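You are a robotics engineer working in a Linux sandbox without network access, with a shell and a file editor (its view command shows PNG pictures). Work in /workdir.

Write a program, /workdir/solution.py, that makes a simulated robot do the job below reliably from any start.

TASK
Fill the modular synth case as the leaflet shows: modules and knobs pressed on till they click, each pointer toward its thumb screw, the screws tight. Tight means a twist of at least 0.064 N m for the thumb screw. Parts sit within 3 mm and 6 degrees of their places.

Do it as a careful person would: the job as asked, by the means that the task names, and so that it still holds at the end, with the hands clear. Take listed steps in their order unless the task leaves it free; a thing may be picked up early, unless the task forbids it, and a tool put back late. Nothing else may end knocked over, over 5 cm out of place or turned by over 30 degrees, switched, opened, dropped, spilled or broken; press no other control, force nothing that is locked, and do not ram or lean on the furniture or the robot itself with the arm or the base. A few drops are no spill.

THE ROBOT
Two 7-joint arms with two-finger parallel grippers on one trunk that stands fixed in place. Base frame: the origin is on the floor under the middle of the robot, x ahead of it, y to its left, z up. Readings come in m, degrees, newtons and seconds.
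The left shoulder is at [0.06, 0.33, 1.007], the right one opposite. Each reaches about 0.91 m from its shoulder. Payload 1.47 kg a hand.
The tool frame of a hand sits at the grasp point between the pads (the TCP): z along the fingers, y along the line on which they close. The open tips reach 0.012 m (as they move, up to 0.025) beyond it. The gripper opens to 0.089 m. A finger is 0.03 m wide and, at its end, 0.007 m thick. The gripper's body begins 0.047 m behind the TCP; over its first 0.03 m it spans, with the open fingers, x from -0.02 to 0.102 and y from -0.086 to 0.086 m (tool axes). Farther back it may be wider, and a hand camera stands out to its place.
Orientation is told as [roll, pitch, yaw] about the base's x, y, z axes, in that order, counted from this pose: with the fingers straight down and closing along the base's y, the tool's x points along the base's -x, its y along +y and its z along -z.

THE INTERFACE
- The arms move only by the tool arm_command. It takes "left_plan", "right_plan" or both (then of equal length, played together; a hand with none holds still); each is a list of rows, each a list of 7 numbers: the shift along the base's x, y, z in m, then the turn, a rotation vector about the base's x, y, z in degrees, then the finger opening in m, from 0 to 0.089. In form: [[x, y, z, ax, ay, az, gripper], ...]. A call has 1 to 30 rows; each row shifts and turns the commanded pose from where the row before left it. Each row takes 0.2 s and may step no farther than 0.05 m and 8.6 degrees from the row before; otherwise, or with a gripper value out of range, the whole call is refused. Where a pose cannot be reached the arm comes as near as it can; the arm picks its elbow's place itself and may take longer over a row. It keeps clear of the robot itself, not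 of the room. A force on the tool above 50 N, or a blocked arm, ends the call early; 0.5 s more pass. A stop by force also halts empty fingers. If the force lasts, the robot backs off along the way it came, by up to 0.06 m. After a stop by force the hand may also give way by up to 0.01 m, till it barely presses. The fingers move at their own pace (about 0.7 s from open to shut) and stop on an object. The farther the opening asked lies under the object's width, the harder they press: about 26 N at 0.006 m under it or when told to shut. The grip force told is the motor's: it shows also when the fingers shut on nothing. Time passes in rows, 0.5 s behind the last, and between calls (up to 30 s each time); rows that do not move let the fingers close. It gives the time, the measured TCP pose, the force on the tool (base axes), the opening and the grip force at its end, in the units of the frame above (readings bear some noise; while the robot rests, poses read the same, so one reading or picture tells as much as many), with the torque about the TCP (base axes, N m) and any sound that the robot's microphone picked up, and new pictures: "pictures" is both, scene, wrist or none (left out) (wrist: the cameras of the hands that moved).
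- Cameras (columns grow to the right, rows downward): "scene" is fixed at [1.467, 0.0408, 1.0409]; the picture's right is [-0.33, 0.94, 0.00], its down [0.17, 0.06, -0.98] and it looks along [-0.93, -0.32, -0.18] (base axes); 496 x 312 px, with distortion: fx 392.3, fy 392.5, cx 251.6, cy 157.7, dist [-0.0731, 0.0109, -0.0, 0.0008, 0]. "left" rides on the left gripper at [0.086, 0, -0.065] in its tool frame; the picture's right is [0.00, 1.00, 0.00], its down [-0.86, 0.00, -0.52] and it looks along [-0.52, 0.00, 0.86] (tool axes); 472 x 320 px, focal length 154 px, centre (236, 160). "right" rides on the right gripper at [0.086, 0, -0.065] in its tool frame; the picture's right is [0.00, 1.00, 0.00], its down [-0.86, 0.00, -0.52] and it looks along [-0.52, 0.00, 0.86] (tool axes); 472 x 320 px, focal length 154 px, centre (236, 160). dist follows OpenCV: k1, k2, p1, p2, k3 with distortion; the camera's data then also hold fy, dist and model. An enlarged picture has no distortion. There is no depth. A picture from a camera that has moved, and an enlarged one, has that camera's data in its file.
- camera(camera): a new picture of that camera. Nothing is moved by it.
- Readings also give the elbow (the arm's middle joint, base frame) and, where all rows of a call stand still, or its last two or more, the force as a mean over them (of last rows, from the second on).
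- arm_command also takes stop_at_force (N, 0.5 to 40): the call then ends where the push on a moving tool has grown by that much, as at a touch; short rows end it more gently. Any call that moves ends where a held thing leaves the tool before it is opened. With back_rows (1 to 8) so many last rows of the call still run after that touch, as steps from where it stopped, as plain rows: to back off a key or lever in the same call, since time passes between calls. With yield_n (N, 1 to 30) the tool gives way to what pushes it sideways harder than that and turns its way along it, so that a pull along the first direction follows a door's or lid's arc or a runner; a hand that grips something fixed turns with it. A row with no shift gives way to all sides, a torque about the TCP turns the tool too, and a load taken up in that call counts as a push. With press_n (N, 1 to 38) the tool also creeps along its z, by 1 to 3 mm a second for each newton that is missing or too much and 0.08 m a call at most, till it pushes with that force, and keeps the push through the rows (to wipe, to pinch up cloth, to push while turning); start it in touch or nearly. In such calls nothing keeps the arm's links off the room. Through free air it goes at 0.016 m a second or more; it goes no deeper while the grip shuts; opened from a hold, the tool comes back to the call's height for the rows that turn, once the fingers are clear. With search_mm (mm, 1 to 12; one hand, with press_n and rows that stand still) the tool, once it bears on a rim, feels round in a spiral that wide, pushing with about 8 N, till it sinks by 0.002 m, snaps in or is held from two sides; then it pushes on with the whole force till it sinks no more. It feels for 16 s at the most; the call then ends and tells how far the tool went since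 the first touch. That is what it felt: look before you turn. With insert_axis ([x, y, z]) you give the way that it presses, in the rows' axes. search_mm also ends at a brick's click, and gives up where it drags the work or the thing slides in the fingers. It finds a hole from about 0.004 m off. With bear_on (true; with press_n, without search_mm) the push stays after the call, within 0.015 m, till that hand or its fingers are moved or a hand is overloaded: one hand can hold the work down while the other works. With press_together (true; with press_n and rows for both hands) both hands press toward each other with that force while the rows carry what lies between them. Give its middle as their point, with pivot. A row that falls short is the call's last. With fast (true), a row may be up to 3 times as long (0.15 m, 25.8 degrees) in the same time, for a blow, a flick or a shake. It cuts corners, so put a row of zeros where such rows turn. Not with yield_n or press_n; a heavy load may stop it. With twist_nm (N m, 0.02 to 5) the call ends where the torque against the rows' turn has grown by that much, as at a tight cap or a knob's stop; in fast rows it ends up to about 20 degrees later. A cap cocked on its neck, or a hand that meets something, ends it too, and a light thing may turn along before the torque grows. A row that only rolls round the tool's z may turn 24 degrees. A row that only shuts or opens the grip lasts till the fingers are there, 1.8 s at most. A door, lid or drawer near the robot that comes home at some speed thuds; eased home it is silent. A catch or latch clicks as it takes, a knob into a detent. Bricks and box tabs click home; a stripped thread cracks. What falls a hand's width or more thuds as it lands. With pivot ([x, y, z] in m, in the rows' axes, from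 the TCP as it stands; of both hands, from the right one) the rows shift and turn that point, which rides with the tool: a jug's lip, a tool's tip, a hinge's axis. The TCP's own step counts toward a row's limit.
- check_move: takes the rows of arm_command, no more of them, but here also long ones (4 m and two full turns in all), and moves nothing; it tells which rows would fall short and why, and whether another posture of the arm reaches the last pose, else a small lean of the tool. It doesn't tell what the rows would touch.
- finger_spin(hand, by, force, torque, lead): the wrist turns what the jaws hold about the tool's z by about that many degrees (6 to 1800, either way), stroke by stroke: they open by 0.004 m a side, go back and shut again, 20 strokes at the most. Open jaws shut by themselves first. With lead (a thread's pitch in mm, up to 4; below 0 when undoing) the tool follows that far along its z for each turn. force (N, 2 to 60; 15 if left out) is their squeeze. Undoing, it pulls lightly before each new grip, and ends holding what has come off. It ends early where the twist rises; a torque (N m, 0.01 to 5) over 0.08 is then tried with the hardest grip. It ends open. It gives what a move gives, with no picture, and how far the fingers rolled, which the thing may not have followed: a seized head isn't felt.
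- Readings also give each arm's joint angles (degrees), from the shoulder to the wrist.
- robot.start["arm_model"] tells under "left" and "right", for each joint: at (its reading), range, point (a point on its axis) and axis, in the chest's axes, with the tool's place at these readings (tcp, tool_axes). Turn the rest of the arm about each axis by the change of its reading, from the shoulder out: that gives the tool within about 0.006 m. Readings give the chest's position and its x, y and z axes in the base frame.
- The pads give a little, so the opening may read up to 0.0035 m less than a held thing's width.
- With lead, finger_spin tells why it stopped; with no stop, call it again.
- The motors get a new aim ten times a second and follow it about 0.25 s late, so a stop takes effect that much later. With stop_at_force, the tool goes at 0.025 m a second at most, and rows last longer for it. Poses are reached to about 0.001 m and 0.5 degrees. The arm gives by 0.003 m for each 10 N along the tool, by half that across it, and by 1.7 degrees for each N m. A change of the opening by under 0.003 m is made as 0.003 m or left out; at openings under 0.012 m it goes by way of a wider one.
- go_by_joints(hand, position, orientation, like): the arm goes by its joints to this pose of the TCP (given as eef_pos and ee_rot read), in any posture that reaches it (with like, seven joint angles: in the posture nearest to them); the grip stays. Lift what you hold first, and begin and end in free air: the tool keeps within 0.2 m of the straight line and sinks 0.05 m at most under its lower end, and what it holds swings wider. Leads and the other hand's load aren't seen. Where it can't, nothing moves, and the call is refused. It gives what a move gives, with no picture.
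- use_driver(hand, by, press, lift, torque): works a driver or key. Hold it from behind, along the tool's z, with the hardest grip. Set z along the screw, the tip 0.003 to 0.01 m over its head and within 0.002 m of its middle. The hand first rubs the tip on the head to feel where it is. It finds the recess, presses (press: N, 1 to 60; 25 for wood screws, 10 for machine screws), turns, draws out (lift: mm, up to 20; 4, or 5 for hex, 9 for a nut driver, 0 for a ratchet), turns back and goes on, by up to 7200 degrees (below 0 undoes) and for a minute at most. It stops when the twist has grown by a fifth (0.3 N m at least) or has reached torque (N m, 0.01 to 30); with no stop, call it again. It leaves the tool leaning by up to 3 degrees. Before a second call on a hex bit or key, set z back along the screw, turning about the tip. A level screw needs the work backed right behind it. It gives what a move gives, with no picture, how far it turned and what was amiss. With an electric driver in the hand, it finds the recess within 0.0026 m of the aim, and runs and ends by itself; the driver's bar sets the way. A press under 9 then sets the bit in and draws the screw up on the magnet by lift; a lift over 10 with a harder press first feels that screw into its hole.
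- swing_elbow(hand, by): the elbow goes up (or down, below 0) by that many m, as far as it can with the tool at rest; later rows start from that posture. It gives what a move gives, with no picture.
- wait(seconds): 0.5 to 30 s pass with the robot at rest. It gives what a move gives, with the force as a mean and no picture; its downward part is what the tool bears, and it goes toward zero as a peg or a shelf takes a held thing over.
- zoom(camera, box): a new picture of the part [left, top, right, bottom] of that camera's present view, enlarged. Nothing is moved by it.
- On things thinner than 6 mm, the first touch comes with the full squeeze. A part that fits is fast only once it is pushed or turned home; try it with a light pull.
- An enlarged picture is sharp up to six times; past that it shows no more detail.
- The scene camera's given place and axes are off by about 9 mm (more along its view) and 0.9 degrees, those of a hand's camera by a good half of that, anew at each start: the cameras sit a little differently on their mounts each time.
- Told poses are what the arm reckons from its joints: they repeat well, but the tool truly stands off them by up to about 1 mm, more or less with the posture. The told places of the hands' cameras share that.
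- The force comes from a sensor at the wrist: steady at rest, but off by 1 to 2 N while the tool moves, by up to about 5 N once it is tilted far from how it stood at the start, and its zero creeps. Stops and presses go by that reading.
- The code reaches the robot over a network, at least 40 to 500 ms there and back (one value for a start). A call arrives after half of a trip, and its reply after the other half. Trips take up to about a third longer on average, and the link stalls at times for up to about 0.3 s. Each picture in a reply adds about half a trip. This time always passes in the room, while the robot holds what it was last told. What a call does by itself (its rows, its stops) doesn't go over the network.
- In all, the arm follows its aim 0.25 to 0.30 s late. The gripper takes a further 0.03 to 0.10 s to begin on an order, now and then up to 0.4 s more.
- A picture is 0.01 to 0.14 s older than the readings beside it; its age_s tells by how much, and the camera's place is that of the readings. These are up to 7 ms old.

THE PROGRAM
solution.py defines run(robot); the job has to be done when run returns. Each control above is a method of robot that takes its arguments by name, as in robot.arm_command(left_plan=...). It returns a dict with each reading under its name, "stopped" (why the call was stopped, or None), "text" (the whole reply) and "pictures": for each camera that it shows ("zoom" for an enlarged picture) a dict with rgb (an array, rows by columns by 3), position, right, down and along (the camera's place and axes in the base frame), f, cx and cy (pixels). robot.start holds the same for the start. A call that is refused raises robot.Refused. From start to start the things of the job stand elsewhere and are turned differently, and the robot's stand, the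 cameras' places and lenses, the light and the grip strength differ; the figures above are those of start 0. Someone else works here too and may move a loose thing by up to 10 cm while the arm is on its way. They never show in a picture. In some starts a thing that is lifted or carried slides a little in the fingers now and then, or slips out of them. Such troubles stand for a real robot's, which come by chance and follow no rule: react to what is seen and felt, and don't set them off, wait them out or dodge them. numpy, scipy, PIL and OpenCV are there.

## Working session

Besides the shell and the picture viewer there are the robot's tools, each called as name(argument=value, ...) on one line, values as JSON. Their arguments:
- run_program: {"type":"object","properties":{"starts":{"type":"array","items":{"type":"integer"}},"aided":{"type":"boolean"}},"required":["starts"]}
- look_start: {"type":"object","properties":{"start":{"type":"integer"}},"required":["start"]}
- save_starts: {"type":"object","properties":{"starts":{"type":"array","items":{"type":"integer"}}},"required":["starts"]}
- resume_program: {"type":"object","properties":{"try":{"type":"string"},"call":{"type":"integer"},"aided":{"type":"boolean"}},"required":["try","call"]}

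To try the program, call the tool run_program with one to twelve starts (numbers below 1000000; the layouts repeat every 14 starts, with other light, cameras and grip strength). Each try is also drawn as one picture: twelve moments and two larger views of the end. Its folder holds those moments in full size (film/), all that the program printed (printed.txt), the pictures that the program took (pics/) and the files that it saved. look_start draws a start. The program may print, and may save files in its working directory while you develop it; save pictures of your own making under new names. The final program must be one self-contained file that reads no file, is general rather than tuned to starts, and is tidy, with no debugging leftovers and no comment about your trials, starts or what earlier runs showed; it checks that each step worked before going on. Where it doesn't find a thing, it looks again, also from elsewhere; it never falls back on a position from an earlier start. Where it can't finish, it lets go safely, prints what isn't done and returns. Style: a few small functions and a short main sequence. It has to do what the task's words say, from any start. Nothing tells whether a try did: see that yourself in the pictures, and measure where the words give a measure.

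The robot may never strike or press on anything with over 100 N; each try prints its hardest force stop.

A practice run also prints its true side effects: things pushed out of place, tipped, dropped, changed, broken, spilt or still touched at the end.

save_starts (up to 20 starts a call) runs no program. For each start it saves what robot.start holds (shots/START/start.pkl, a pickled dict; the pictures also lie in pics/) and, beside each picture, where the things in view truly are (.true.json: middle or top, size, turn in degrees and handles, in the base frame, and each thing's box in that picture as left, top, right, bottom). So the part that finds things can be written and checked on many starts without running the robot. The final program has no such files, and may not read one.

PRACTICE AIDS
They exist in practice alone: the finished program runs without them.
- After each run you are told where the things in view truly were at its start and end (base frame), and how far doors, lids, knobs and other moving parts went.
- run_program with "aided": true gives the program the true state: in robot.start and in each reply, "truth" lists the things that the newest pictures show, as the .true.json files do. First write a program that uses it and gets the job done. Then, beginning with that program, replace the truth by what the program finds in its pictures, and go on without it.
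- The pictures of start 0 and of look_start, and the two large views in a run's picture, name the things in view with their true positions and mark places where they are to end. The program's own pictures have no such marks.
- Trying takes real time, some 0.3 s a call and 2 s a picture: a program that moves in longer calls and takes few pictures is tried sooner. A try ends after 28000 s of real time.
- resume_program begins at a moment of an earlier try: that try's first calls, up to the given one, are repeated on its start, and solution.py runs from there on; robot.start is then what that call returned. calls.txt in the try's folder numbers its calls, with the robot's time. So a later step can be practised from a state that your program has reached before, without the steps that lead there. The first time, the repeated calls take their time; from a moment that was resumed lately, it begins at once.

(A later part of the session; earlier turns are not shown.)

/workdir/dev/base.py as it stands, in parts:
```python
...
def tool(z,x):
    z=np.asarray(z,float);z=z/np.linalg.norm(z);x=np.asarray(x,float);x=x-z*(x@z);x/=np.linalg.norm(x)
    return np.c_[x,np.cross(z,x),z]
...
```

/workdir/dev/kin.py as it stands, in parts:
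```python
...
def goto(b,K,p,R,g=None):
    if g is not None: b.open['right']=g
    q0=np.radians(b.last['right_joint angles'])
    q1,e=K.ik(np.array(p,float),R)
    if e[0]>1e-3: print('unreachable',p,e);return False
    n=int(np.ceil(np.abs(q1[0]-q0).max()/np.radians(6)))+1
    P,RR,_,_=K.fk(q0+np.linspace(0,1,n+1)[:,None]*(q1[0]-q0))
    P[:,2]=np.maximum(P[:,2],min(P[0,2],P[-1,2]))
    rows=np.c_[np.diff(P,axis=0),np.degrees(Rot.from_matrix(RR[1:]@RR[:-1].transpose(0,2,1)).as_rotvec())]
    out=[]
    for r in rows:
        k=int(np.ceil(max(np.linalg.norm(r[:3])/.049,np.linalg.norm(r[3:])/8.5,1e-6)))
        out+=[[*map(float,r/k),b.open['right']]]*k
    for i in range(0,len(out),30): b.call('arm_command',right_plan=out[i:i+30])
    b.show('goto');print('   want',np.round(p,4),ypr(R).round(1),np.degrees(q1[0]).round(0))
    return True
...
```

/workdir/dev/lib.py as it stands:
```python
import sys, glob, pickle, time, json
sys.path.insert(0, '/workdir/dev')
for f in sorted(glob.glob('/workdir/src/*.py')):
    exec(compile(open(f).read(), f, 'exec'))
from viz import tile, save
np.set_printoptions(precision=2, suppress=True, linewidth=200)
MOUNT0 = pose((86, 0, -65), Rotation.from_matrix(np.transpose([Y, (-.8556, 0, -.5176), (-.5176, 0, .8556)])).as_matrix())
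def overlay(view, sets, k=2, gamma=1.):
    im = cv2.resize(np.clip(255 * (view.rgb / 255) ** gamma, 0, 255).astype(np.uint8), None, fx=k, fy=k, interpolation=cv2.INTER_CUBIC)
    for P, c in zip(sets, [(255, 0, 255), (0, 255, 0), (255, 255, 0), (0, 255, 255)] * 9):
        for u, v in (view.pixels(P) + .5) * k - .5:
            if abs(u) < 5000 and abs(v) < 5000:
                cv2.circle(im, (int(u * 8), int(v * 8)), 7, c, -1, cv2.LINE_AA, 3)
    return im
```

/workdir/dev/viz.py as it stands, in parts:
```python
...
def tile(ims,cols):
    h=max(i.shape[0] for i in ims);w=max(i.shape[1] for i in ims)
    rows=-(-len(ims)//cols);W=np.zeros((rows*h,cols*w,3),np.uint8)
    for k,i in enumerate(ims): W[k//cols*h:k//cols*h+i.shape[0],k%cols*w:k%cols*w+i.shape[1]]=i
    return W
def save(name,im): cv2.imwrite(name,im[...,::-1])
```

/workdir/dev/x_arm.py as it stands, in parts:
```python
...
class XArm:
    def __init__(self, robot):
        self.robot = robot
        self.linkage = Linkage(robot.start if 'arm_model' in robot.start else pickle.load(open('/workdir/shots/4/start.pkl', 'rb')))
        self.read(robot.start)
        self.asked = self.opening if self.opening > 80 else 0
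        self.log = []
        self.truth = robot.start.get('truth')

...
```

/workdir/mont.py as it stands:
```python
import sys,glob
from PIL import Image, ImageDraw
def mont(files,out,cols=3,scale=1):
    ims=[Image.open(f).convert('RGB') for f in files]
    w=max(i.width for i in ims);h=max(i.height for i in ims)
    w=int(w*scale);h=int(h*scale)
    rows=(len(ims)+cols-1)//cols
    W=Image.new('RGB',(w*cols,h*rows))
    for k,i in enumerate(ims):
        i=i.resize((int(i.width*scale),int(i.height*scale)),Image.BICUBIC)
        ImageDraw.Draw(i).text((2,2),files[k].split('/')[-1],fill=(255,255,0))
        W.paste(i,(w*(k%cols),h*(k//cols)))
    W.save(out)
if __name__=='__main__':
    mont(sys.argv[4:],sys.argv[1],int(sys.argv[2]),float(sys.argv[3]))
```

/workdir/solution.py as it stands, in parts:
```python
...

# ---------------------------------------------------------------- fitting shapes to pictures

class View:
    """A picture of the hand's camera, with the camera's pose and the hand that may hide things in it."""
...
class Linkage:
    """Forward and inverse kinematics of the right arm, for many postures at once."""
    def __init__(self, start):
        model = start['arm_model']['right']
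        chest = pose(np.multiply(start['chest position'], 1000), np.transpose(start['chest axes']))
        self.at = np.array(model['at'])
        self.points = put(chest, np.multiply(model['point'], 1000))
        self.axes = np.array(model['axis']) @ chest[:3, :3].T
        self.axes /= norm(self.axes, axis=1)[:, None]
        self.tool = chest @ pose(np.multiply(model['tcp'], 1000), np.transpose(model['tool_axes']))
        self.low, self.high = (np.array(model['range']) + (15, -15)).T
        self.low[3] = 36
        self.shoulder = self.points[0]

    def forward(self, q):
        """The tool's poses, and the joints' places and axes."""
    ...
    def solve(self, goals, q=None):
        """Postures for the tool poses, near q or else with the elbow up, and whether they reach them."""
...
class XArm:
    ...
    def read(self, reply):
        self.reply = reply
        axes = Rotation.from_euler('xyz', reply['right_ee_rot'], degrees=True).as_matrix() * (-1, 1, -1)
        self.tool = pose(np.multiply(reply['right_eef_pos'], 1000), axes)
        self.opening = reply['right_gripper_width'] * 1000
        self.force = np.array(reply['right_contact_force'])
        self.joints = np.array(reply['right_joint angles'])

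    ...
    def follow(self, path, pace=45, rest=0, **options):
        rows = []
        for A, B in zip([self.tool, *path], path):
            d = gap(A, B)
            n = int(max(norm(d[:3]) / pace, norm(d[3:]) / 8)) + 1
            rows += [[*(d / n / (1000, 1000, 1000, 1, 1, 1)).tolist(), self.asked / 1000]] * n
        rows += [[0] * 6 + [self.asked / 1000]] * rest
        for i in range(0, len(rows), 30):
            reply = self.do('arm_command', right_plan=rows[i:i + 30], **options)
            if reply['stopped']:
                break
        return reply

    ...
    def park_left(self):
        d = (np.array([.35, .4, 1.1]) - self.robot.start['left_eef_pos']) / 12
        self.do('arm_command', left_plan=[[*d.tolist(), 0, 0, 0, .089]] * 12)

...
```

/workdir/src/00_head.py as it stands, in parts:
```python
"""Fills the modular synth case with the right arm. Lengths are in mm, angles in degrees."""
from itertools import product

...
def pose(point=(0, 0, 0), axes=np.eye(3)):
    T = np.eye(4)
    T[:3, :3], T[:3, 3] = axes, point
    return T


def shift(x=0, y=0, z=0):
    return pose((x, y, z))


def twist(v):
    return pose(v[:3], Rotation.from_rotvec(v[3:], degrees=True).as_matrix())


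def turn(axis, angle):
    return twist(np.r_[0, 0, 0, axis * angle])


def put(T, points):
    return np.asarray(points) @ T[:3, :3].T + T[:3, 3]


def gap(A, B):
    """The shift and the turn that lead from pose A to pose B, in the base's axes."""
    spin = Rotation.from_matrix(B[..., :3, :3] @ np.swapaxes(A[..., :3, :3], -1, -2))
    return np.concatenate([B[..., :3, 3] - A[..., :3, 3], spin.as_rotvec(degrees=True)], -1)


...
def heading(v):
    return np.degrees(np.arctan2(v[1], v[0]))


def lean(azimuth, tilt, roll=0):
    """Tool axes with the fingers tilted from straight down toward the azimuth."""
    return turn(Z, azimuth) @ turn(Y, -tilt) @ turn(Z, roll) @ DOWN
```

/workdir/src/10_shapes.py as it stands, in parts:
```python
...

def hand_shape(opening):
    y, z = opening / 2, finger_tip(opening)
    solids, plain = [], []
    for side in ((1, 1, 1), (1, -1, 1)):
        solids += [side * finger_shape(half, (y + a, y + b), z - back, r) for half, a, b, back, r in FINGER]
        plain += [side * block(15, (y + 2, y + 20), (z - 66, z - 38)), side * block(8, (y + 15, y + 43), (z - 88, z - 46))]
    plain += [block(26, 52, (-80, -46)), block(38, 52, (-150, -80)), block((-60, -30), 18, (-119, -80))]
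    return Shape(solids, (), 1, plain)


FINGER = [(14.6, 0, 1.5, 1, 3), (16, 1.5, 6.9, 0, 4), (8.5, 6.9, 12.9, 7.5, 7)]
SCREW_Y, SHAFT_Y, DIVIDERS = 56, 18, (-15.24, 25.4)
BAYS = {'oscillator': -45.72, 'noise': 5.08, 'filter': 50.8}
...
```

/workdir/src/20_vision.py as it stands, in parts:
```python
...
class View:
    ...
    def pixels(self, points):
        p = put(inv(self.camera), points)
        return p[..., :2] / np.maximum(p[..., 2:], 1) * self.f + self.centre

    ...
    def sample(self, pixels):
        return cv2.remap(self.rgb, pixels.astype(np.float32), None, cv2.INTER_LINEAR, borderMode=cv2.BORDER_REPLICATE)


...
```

View /workdir/pics/a.png

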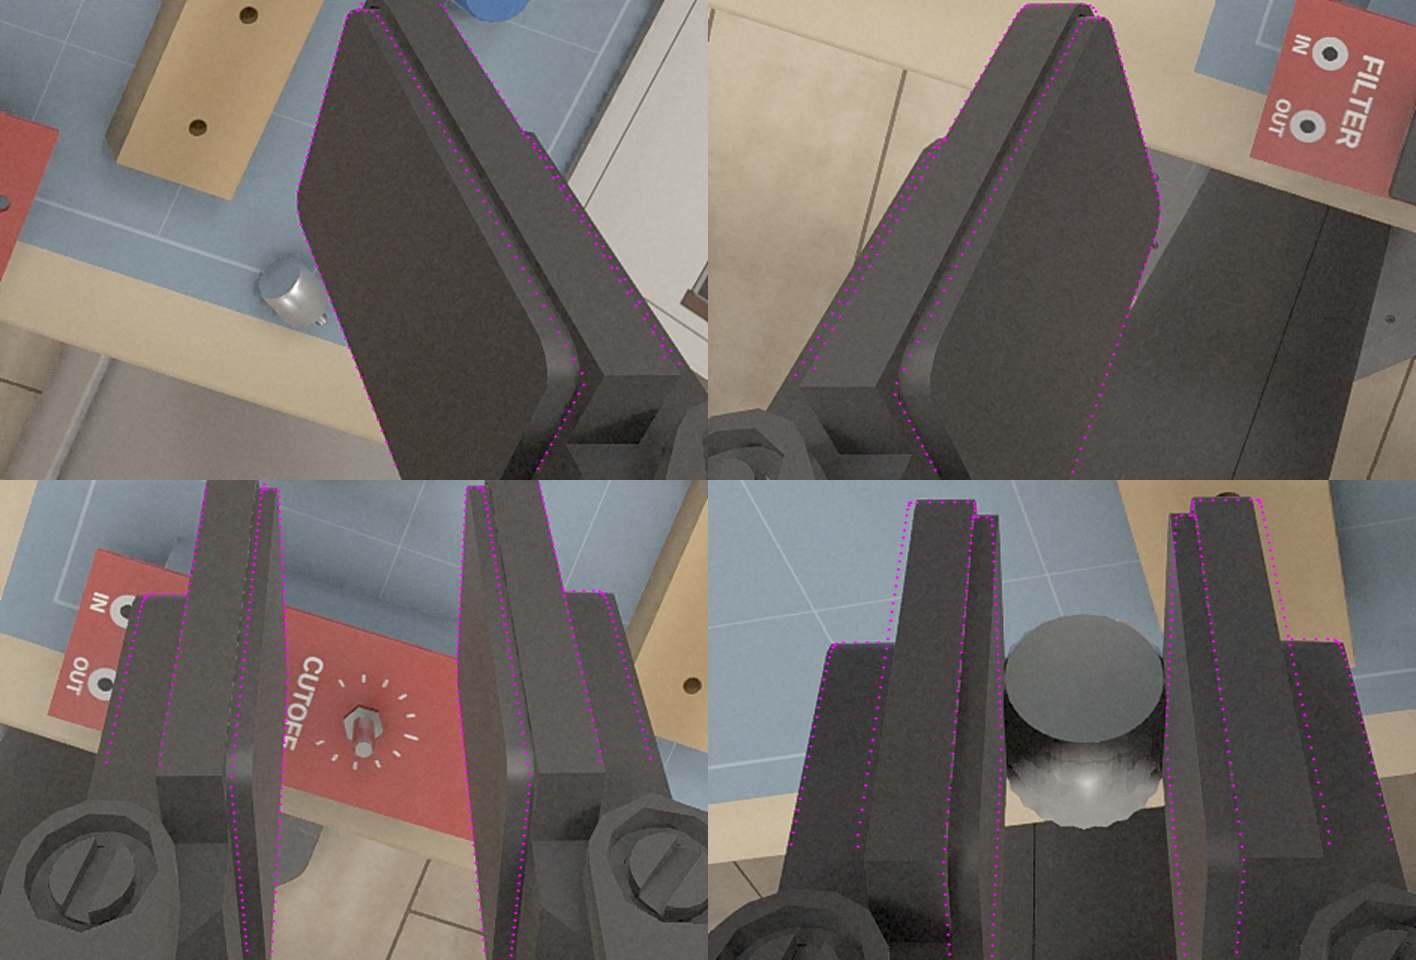

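```bash
cd /workdir; cat > src/35_hand.py <<'EOF'


class Arm:
    """The right arm: its readings, its plain moves, its camera and what it knows of the things around it."""

    def __init__(self, robot):
        self.robot, self.linkage = robot, Linkage(robot.start)
        self.read(robot.start)
        self.lens = lens = robot.start['pictures']['right']
        axes = Rotation.from_matrix(np.transpose([lens['right'], lens['down'], lens['along']])).as_matrix()
        self.mount = inv(self.tool) @ pose(np.multiply(lens['position'], 1000), axes)
        self.asked = WIDEST
        self.places, self.mounted = {}, {}
        self.held, self.grasp = None, None

    def read(self, reply):
        axes = Rotation.from_euler('xyz', reply['right_ee_rot'], degrees=True).as_matrix() * (-1, 1, -1)
        self.tool = pose(np.multiply(reply['right_eef_pos'], 1000), axes)
        self.opening = reply['right_gripper_width'] * 1000
        self.joints = np.array(reply['right_joint angles'])
        return reply

    def do(self, control, **arguments):
        return self.read(getattr(self.robot, control)(**arguments))

    def follow(self, *path, pace=45, rest=0, **options):
        """Goes straight from pose to pose, and gives the last reply."""
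        rows = []
        for A, B in zip((self.tool, *path), path):
            d = gap(A, B)
            n = int(max(norm(d[:3]) / pace, norm(d[3:]) / min(8, pace))) + 1
            rows += [[*d[:3] / n / 1000, *d[3:] / n, self.asked / 1000]] * n
        rows += [[0] * 6 + [self.asked / 1000]] * rest
        for i in range(0, len(rows), 30):
            reply = self.do('arm_command', right_plan=np.array(rows[i:i + 30]).tolist(), **options)
            if reply['stopped']:
                break
        return reply

    def grip(self, opening):
        self.asked = opening
        self.follow(rest=1)

    def view(self, point, radius):
        """A picture that is enlarged to a ball round the point."""
        p = put(inv(self.tool @ self.mount), point)
        size, f = np.array(self.lens['rgb'].shape[1::-1]), self.lens['f']
        half = size / 2 * np.clip(2 * f * radius * norm(p) / p[2] ** 2 / size[1], 1 / 6, 1)
        middle = np.clip(p[:2] / p[2] * f + (self.lens['cx'], self.lens['cy']), half, size - half)
        picture = self.robot.zoom(camera='right', box=[*(middle - half).tolist(), *(middle + half).tolist()])
        return View(picture['pictures']['zoom'], self.tool @ self.mount, (hand_shape(round(self.opening, 1)), self.tool))
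EOF
sed -i 's/^from itertools import product/from functools import cache\nfrom itertools import product/' src/00_head.py
sed -i 's/^def hand_shape/@cache\ndef hand_shape/; s/^SCREW_Y, SHAFT_Y/WIDEST = 88\nSCREW_Y, SHAFT_Y/' src/10_shapes.py
cat > build.sh <<'EOF'
#!/bin/bash
# usage: build.sh extra files...
cat src/*.py "$@" > solution.py
EOF
cat > dev/e8.py <<'EOF'


import pickle, json, glob


def run(robot):
    arm = Arm(robot)
    log = []
    def keep(tag, view):
        log.append(dict(tag=tag, rgb=view.rgb.astype(np.uint8), f=view.f, cx=view.centre[0] + .5, cy=view.centre[1] + .5, tool=arm.tool, opening=arm.opening, mount=arm.mount))
    def travel(T, floor):
        q, ok = arm.linkage.solve(T[None])
        if not ok[0]:
            print('unreachable', T[:3, 3])
            return False
        n = int(abs(q[0] - arm.joints).max() / 8) + 2
        P = arm.linkage.forward(arm.joints + np.linspace(0, 1, n + 1)[1:, None] * (q[0] - arm.joints))[0]
        P[:, 2, 3] = np.maximum(P[:, 2, 3], floor)
        r = arm.follow(*P[:-1], T, rest=2)
        print(r['clock'], gap(arm.tool, T).round(1), arm.joints.round(), q[0].round(), r['stopped'])
        return True
    d = (np.array([.35, .45, 1.1]) - robot.start['left_eef_pos']) / 12
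    robot.arm_command(left_plan=[[*d.tolist(), 0, 0, 0, .089]] * 12)
    S = arm.linkage.shoulder
    arm.follow(shift(z=max(0, S[2] + 55 - arm.tool[2, 3])) @ arm.tool)
    views = [(r, t, az) for (r, t), azs in (((370, 31), (-12, 14, 40)), ((530, 31), (36, 13, -10)), ((700, 42), (-8, 12, 32))) for az in azs]
    for r, t, az in views:
        T = shift(*S) @ turn(Z, az) @ shift(r, 0, 55) @ lean(0, t)
        travel(T, S[2] + 55)
        keep('survey', arm.view(put(arm.tool @ arm.mount, (0, 0, 100)), 47))
        if r == 700:
            if az == 32:
                for y in (-44, 44):
                    keep('fing', arm.view(put(arm.tool, (0, y, 2)), 17))
                arm.grip(20)
                arm.follow(rest=2)
                keep('fing', arm.view(put(arm.tool, (0, 0, 15)), 19))
                arm.grip(WIDEST)
            elif az == 12:
                for y in (-44, 44):
                    keep('fing', arm.view(put(arm.tool, (0, y, 2)), 17))
    truth = {}
    for t in robot.start['truth']:
        truth[(t['name'], tuple(t['centre']))] = t
    T = shift(*S) @ shift(480, 150, -100) @ lean(15, 20)
    travel(T, 900)
    for (name, c), t in sorted(truth.items(), key=lambda k: -k[0][1][1]):
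        radius = {'case': 130, 'module': 80, 'screw': 25, 'knob': 25, 'block': 65}.get(name.split()[-1])
        if radius:
            P = np.array(c) * 1000
            az = heading(P - S)
            for tilt in (15, 30, 45):
                T = shift(*P) @ lean(az, tilt) @ shift(-40, 0, -(150 if radius > 100 else 125 + tilt / 2))
                if travel(T, T[2, 3]):
                    keep(('close', name, c), arm.view(P, radius))
                    break
    pickle.dump(dict(log=log, truth=list(truth.values())), open('log.pkl', 'wb'))
EOF
./build.sh dev/e8.py; python -c "import solution"
```

```text
(no output)
```

run_program(starts=[4], aided=true)

```text
start 4: the program ran to its end; ended at 73 s after 48 calls; force stops 1, the hardest at 50 N; side effects: none; picture: runs/011_start4/film.png
truly, at the start (base frame, m): modular synth case middle [0.701, -0.111, 0.752], turned -88.0 degrees; oscillator module middle [0.571, -0.017, 0.756], turned -7.0 degrees; noise module middle [0.87, -0.128, 0.75], turned -143.0 degrees; filter module middle [0.455, -0.067, 0.756], turned -179.0 degrees; thumb screw middle [0.416, -0.309, 0.738], turned 3.0 degrees; thumb screw middle [0.444, -0.227, 0.738], turned 63.0 degrees; thumb screw middle [0.594, -0.159, 0.738], turned -13.0 degrees; blue knob middle [0.555, -0.234, 0.738], turned -62.0 degrees; red knob middle [0.601, -0.246, 0.738], turned -94.0 degrees; screw block middle [0.525, -0.172, 0.738], turned 180.0 degrees; modular synth leaflet middle [0.69, -0.384, 0.863], turned 180.0 degrees
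truly, at the end (base frame, m): modular synth case middle [0.701, -0.111, 0.752], turned -88.0 degrees; oscillator module middle [0.571, -0.017, 0.756], turned -7.0 degrees; noise module middle [0.87, -0.128, 0.75], turned -143.0 degrees; filter module middle [0.455, -0.067, 0.756], turned -179.0 degrees; thumb screw middle [0.416, -0.309, 0.738], turned 3.0 degrees; thumb screw middle [0.444, -0.227, 0.738], turned 63.0 degrees; thumb screw middle [0.594, -0.159, 0.738], turned -13.0 degrees; blue knob middle [0.555, -0.234, 0.738], turned -62.0 degrees; red knob middle [0.601, -0.246, 0.738], turned -94.0 degrees; screw block middle [0.525, -0.172, 0.738], turned 180.0 degrees; modular synth leaflet middle [0.69, -0.384, 0.863], turned 180.0 degrees
4 [ 0.5  0.1  0.  -0.   0.1 -0.1] [  8. -46.   5. 151.   6.  44.  -5.] [ 14. -46.   0. 151.   0.  44.   0.] None
18.5 [-36.6  52.3  -1.9   0.7   0.7   9.7] [ 16. -47.  12. 150.  14.  45. -11.] [ 40. -46.   0. 151.   0.  44.   0.] stopped in row 6 (right hand): the arm was blocked (forearm on something outside); the commanded pose is now the measured one
21.4 [ 0.3  0.   0.5 -0.2 -0.3  0.2] [ 14. -12.  21. 126.   8.  35.  -6.] [ 36. -11.   0. 126.  -0.  35.   0.] None
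24.7 [-0.1 -0.5 -0.7  0.1  0.2 -0.1] [  2. -12.  10. 126.   4.  35.  -3.] [ 13. -11.   0. 126.  -0.  35.   0.] None
27.6 [-0.  -1.6 -0.2  0.4 -0.3 -0.1] [-10. -11.  -0. 126.  -1.  35.   1.] [-10. -11.   0. 126.  -0.  35.   0.] None
29.1 [160.9  -5.8  -1.8  -0.6 -10.4   2.4] [-10. -10.   0. 124.  -2.  34.   2.] [-8. 17. -0. 99. -0. 23.  0.] stopped in row 2 (right hand): the force on the tool passed its limit at 50 N (the readings are from after the stop); the commanded pose is now the measured one
32.8 [-0.2 -1.   0.5 -0.4 -0.3 -0.5] [ 4. 17.  9. 98. -4. 23.  2.] [12. 17. -0. 99. -0. 23.  0.] None
37.4 [ 0.4 -0.2  0.1 -0.1  0.3  0.2] [ 18.  18.  15.  99. -10.  22.   7.] [32. 17. -0. 99. -0. 23.  0.] None
47.3 [-0.4  0.3 -0.2 -0.1 -0.1 -0.1] [  8.  -0.  10. 135.  -1.  25.   3.] [ 18.  -0.  -0. 135.  -2.  25.   4.] None
49.3 [-0.4  0.1  0.4 -0.1 -0.1  0.4] [ 16.   9.  16. 128.  -5.  28.   4.] [ 32.   9.   0. 128.  -0.  28.   0.] None
52.1 [ 0.1  0.2 -0.1  0.2  0.1 -0.2] [ 19. -14.  16. 153.   8.  25.  -6.] [ 34. -13.   0. 153.  -0.  25.   0.] None
55.1 [ 0.4 -0.4 -0.7 -0.3 -0.3 -0. ] [ 12.  20.   7. 110.  -3.  36.   2.] [ 19.  20.   0. 110.  -0.  35.   0.] None
58.6 [ 0.3  0.1  0.5  0.3  0.2 -0.1] [12. 57.  4. 52. -4. 56.  2.] [14. 57. -0. 51.  0. 57.  0.] None
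62.7 [-0.3  0.   0.   0.2  0.1  0.3] [ 11.   5.   6. 137.  -2.  23.   2.] [ 18.   5.   0. 137.  -0.  23.   0.] None
65.0 [-0.1 -0.3  0.6 -0.4 -0.1 -0.1] [ 12.  -7.   7. 151.   3.  21.  -3.] [ 19.  -7.   0. 151.  -0.  21.   0.] None
67.9 [ 0.2  0.2 -0.5  0.3  0.2 -0.3] [ 10. -28.   6. 168.   6.  24.  -4.] [-19. -33.  42. 166.  41.  31. -29.] None
70.3 [-0.2  0.5  0.  -0.  -0.3 -0.1] [  6.  -5.   5. 148.   1.  22.  -1.] [ 11.  -5.   0. 148.  -0.  22.   0.] None
72.6 [ 0.  -0.2  0.3 -0.2 -0.   0.1] [  4.   3.   4. 140.   0.  23.   0.] [  9.   3.   0. 140.  -0.  23.   0.] None
unreachable [ 343.19737493 -313.31785345  855.63241018]
unreachable [ 311.54254035 -315.19527114  839.24355653]
unreachable [ 283.65004874 -316.84954791  814.01397898]
```

```bash
cd /workdir; cat runs/011_start4/printed.txt | cut -c1-200;  python - <<'EOF'
import pickle,sys
sys.path.insert(0,'dev')
from viz import *
L=pickle.load(open('runs/011_start4/log.pkl','rb'))['log']
save('pics/a.png',tile([cv2.resize(l['rgb'],(354,240),interpolation=cv2.INTER_AREA) for l in L],5))
EOF
```

```text
13.0 [ 0.  -0.   0.6 -0.1 -0.2  0.1] [-10. -46.  -2. 151.  -2.  44.   2.] [-12. -46.   0. 151.   0.  44.   0.] None
15.4 [ 0.5  0.1  0.  -0.   0.1 -0.1] [  8. -46.   5. 151.   6.  44.  -5.] [ 14. -46.   0. 151.   0.  44.   0.] None
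18.5 [-36.6  52.3  -1.9   0.7   0.7   9.7] [ 16. -47.  12. 150.  14.  45. -11.] [ 40. -46.   0. 151.   0.  44.   0.] stopped in row 6 (right hand): the arm was blocked (forearm on something outside); 
21.4 [ 0.3  0.   0.5 -0.2 -0.3  0.2] [ 14. -12.  21. 126.   8.  35.  -6.] [ 36. -11.   0. 126.  -0.  35.   0.] None
24.7 [-0.1 -0.5 -0.7  0.1  0.2 -0.1] [  2. -12.  10. 126.   4.  35.  -3.] [ 13. -11.   0. 126.  -0.  35.   0.] None
27.6 [-0.  -1.6 -0.2  0.4 -0.3 -0.1] [-10. -11.  -0. 126.  -1.  35.   1.] [-10. -11.   0. 126.  -0.  35.   0.] None
29.1 [160.9  -5.8  -1.8  -0.6 -10.4   2.4] [-10. -10.   0. 124.  -2.  34.   2.] [-8. 17. -0. 99. -0. 23.  0.] stopped in row 2 (right hand): the force on the tool passed its limit at 50 N (the reading
32.8 [-0.2 -1.   0.5 -0.4 -0.3 -0.5] [ 4. 17.  9. 98. -4. 23.  2.] [12. 17. -0. 99. -0. 23.  0.] None
37.4 [ 0.4 -0.2  0.1 -0.1  0.3  0.2] [ 18.  18.  15.  99. -10.  22.   7.] [32. 17. -0. 99. -0. 23.  0.] None
47.3 [-0.4  0.3 -0.2 -0.1 -0.1 -0.1] [  8.  -0.  10. 135.  -1.  25.   3.] [ 18.  -0.  -0. 135.  -2.  25.   4.] None
49.3 [-0.4  0.1  0.4 -0.1 -0.1  0.4] [ 16.   9.  16. 128.  -5.  28.   4.] [ 32.   9.   0. 128.  -0.  28.   0.] None
52.1 [ 0.1  0.2 -0.1  0.2  0.1 -0.2] [ 19. -14.  16. 153.   8.  25.  -6.] [ 34. -13.   0. 153.  -0.  25.   0.] None
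55.1 [ 0.4 -0.4 -0.7 -0.3 -0.3 -0. ] [ 12.  20.   7. 110.  -3.  36.   2.] [ 19.  20.   0. 110.  -0.  35.   0.] None
58.6 [ 0.3  0.1  0.5  0.3  0.2 -0.1] [12. 57.  4. 52. -4. 56.  2.] [14. 57. -0. 51.  0. 57.  0.] None
62.7 [-0.3  0.   0.   0.2  0.1  0.3] [ 11.   5.   6. 137.  -2.  23.   2.] [ 18.   5.   0. 137.  -0.  23.   0.] None
65.0 [-0.1 -0.3  0.6 -0.4 -0.1 -0.1] [ 12.  -7.   7. 151.   3.  21.  -3.] [ 19.  -7.   0. 151.  -0.  21.   0.] None
67.9 [ 0.2  0.2 -0.5  0.3  0.2 -0.3] [ 10. -28.   6. 168.   6.  24.  -4.] [-19. -33.  42. 166.  41.  31. -29.] None
70.3 [-0.2  0.5  0.  -0.  -0.3 -0.1] [  6.  -5.   5. 148.   1.  22.  -1.] [ 11.  -5.   0. 148.  -0.  22.   0.] None
72.6 [ 0.  -0.2  0.3 -0.2 -0.   0.1] [  4.   3.   4. 140.   0.  23.   0.] [  9.   3.   0. 140.  -0.  23.   0.] None
unreachable [ 343.19737493 -313.31785345  855.63241018]
unreachable [ 311.54254035 -315.19527114  839.24355653]
unreachable [ 283.65004874 -316.84954791  814.01397898]
```

View /workdir/pics/a.png

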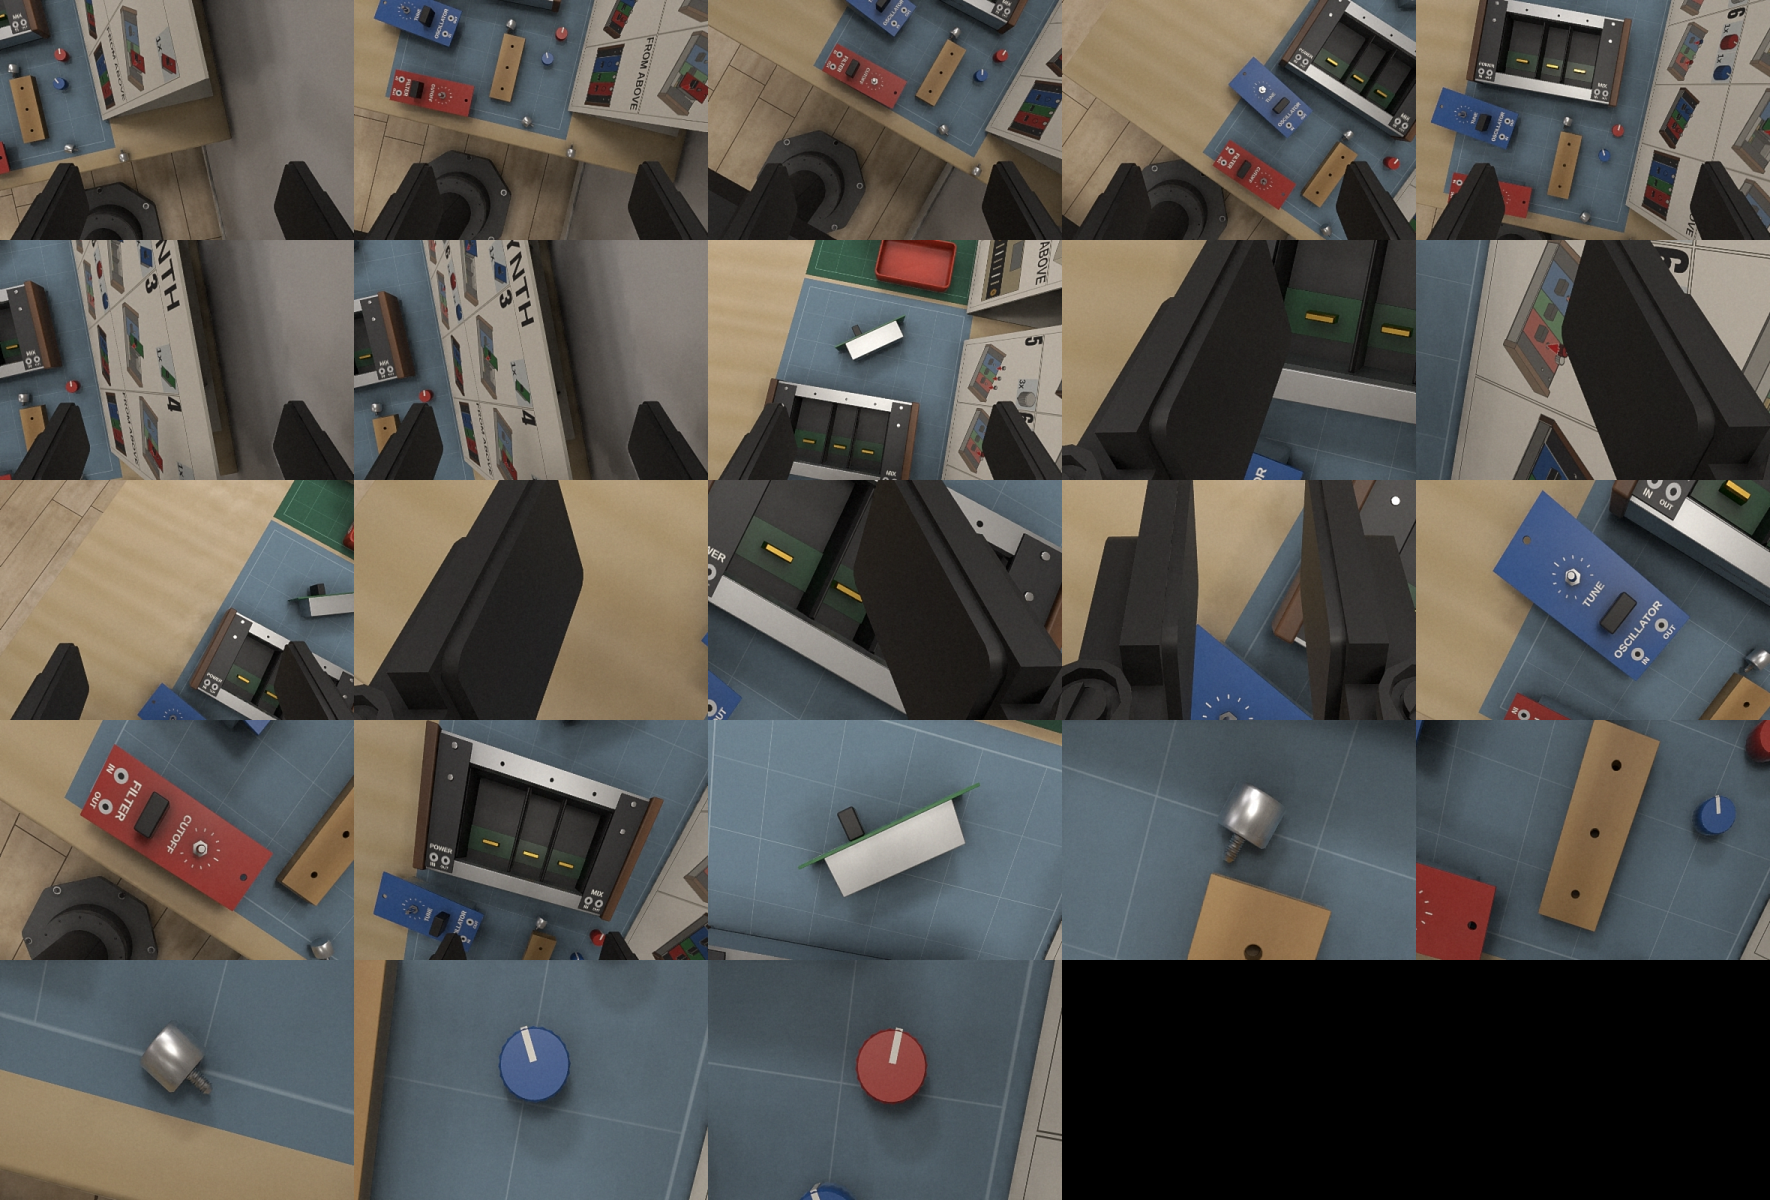

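```bash
cd /workdir; ls runs/011_start4/film; python mont.py pics/a.png 4 0.9 $(for s in 0 1 2 3 4 5 6 7 8 9 10 11 12 13; do echo shots/$s/pics/000_right.png; done)
```

```text
00_0s.png
01_11s.png
02_19s.png
03_25s.png
04_33s.png
05_38s.png
06_49s.png
07_55s.png
08_63s.png
09_68s.png
10_73s.png
11_73s.png
```

View /workdir/runs/011_start4/film.png

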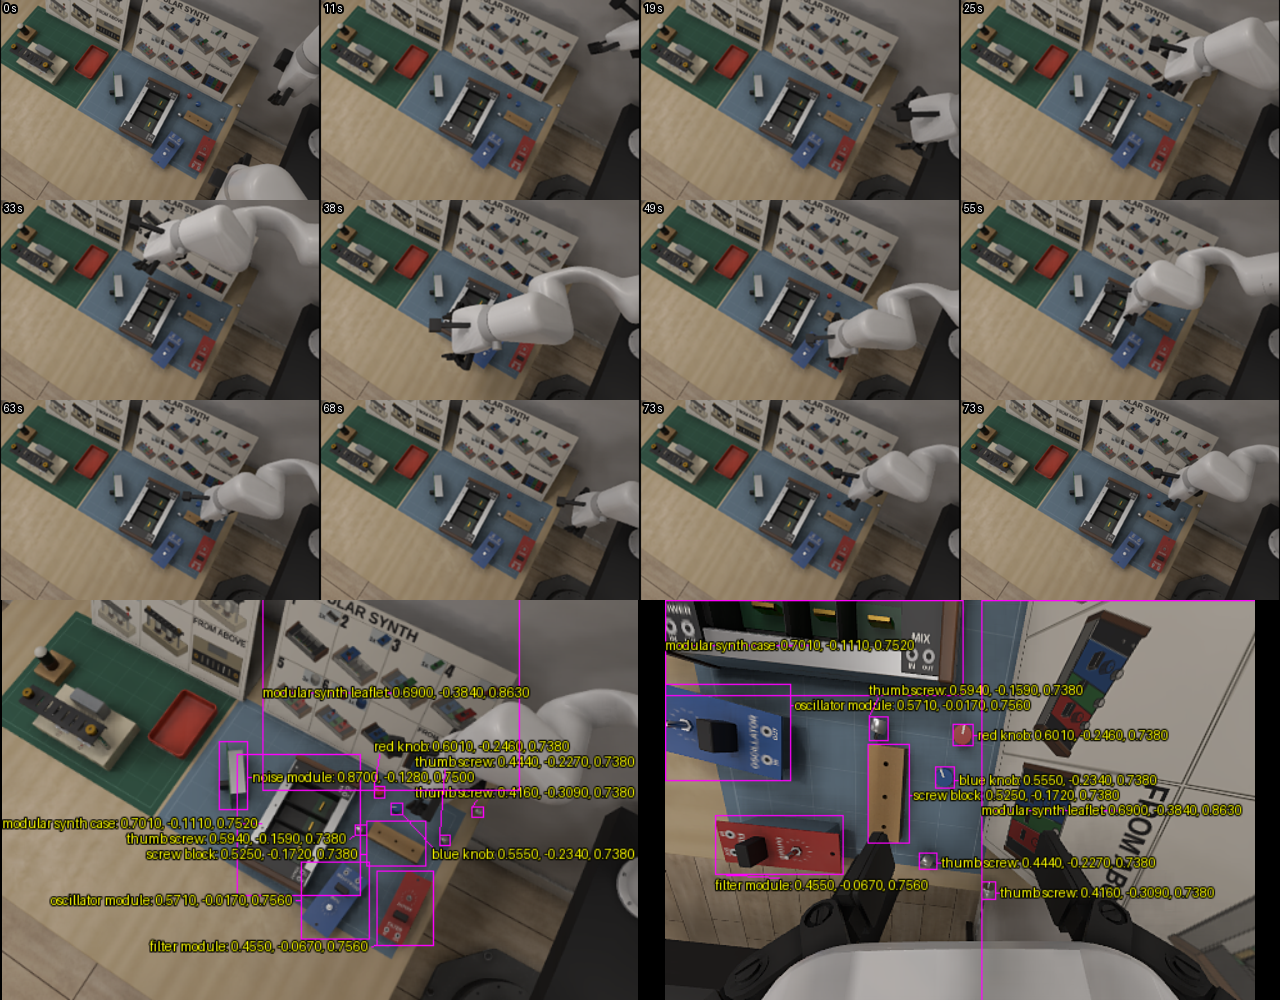

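View /workdir/pics/a.png

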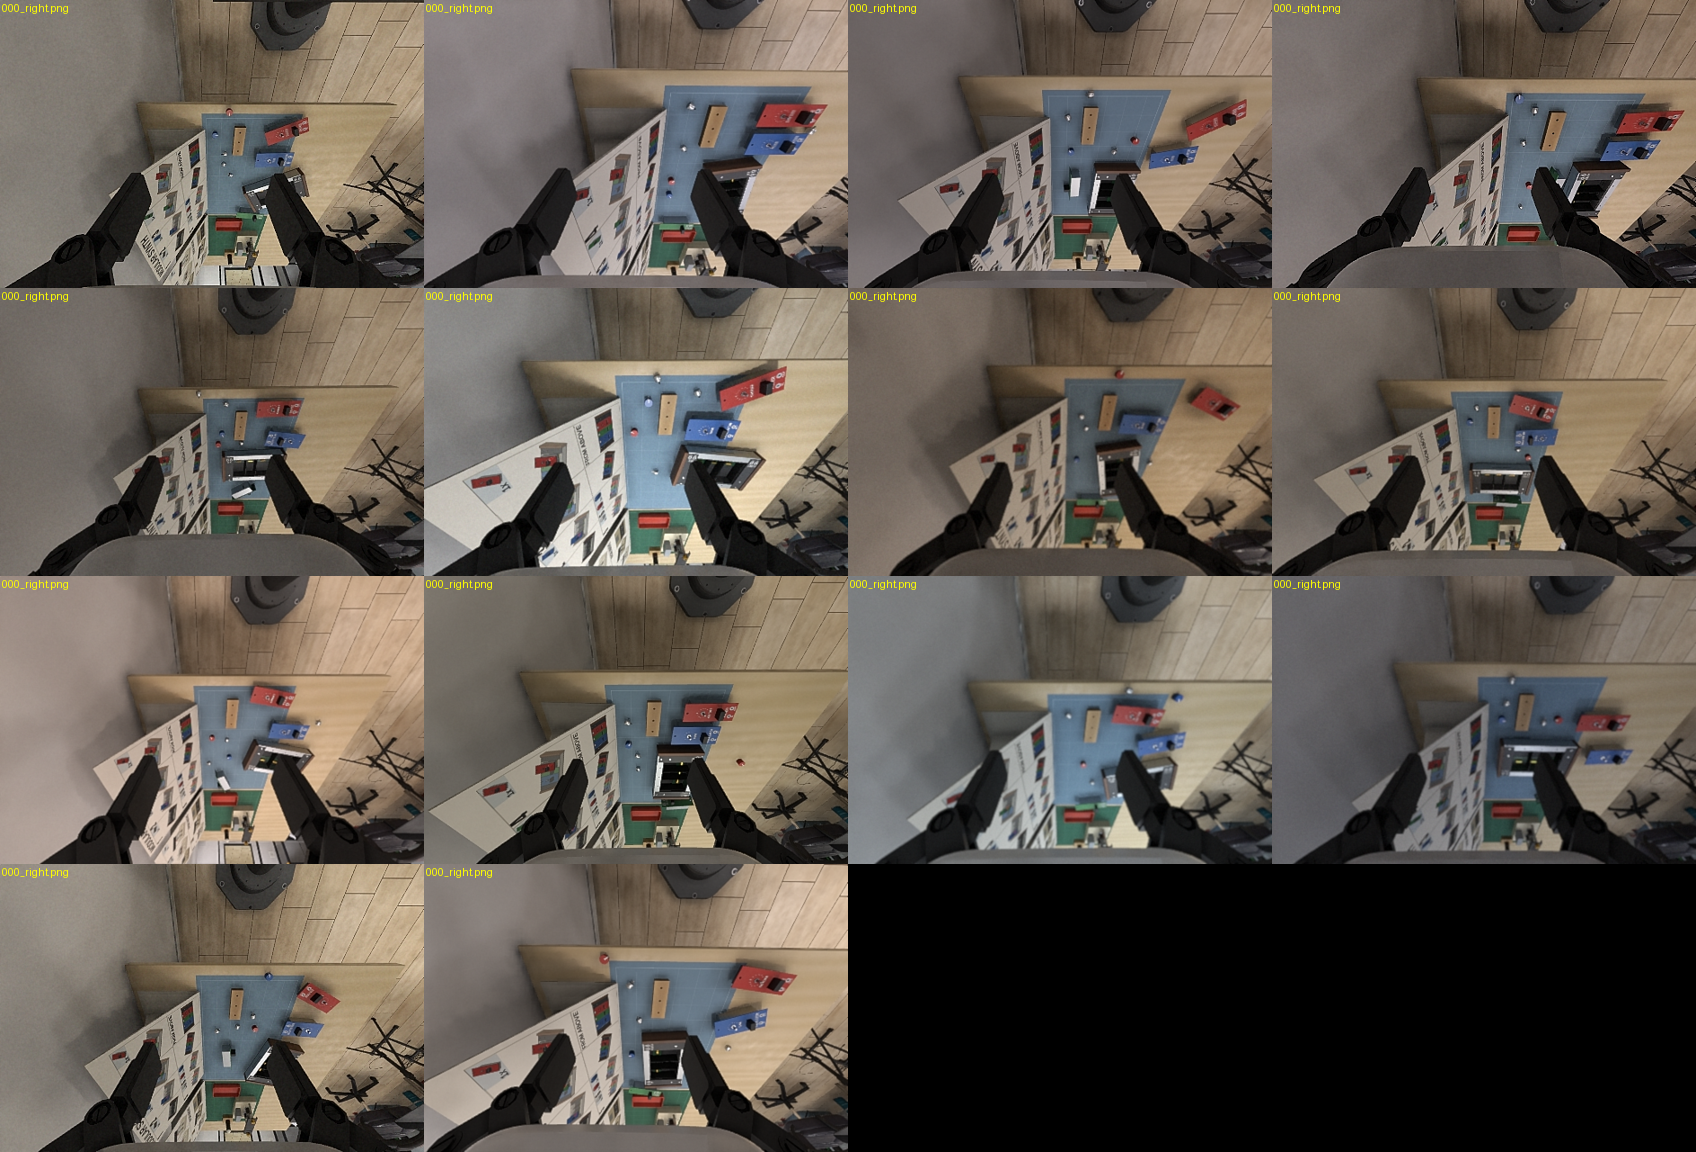

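```bash
cd /workdir; cat > dev/t.py <<'EOF'
from lib import *
st=pickle.load(open('shots/4/start.pkl','rb'))
K=Linkage(st)
for q in ([16,-47,12,150,14,45,-11],[8,-46,5,151,6,44,-5],[0,0,0,90,0,90,0],[-10,-10,0,124,-2,34,2]):
    T,P,A=K.forward(np.array([q],float))
    print(q,T[0,:3,3]);print(np.c_[P[0],A[0]])
print(put(T[0],[(0,86,-50),(0,-86,-50)]))
D=pickle.load(open('runs/011_start4/log.pkl','rb'))['log']
ims=[]
for l in D[:2]+D[5:7]:
    v=View(l,l['tool']@l['mount']@twist(np.r_[0,0,0,0,0,0]),None)
    g=np.stack(np.meshgrid(np.arange(350,800,1.),np.arange(-200,-600,-1.),[730.]),-1)[:,:,0]
    im=v.sample(v.pixels(g)).astype(np.uint8)
    for y in range(0,400,50): cv2.putText(im,str(-200-y),(0,y+4),0,.35,(255,0,255))
    ims.append(im)
save('pics/a.png',tile(ims,2))
EOF
python dev/t.py
```

```text
[16, -47, 12, 150, 14, 45, -11] [ 381.08 -142.92 1069.04]
[[  60.03 -330.11 1007.1     0.      0.      1.  ]
 [  60.03 -330.11 1007.1    -0.28    0.96    0.  ]
 [-145.98 -389.16 1206.94   -0.7    -0.2     0.68]
 [-115.32 -369.03 1244.46   -0.41    0.9    -0.15]
 [ 205.24 -225.58 1239.18    0.9     0.37   -0.23]
 [ 205.24 -225.58 1239.18   -0.36    0.93    0.08]
 [ 311.82 -180.95 1196.31    0.46    0.25   -0.85]]
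[8, -46, 5, 151, 6, 44, -5] [ 418.83 -241.57 1061.33]
[[  60.03 -330.11 1007.1     0.      0.      1.  ]
 [  60.03 -330.11 1007.1    -0.14    0.99    0.  ]
 [-148.71 -359.43 1210.65   -0.71   -0.1     0.69]
 [-113.37 -349.85 1248.23   -0.2     0.98   -0.06]
 [ 230.74 -280.94 1233.87    0.95    0.18   -0.26]
 [ 230.74 -280.94 1233.87   -0.17    0.98    0.04]
 [ 343.81 -259.58 1189.73    0.5     0.12   -0.86]]
[0, 0, 0, 90, 0, 90, 0] [ 531.14 -330.42 1130.89]
[[  60.03 -330.11 1007.1     0.      0.      1.  ]
 [  60.03 -330.11 1007.1     0.      1.      0.  ]
 [  60.03 -330.15 1300.13   -0.     -0.      1.  ]
 [ 112.5  -330.16 1300.1     0.      1.      0.  ]
 [ 455.05 -330.22 1377.69    1.     -0.      0.  ]
 [ 455.05 -330.22 1377.69    0.      1.      0.  ]
 [ 531.08 -330.33 1280.69    0.     -0.     -1.  ]]
[-10, -10, 0, 124, -2, 34, 2] [ 591.92 -426.88 1067.38]
[[  60.03 -330.11 1007.1     0.      0.      1.  ]
 [  60.03 -330.11 1007.1     0.17    0.98    0.  ]
 [   9.91 -321.3  1295.67   -0.17    0.03    0.98]
 [  60.8  -330.28 1304.76    0.17    0.98    0.  ]
 [ 400.06 -390.15 1236.31    0.9    -0.16   -0.41]
 [ 400.06 -390.15 1236.31    0.16    0.99   -0.03]
 [ 514.21 -410.09 1194.34    0.52   -0.11   -0.85]]
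[[ 549.72 -505.75 1110.91]
 [ 582.25 -336.86 1108.61]]
```

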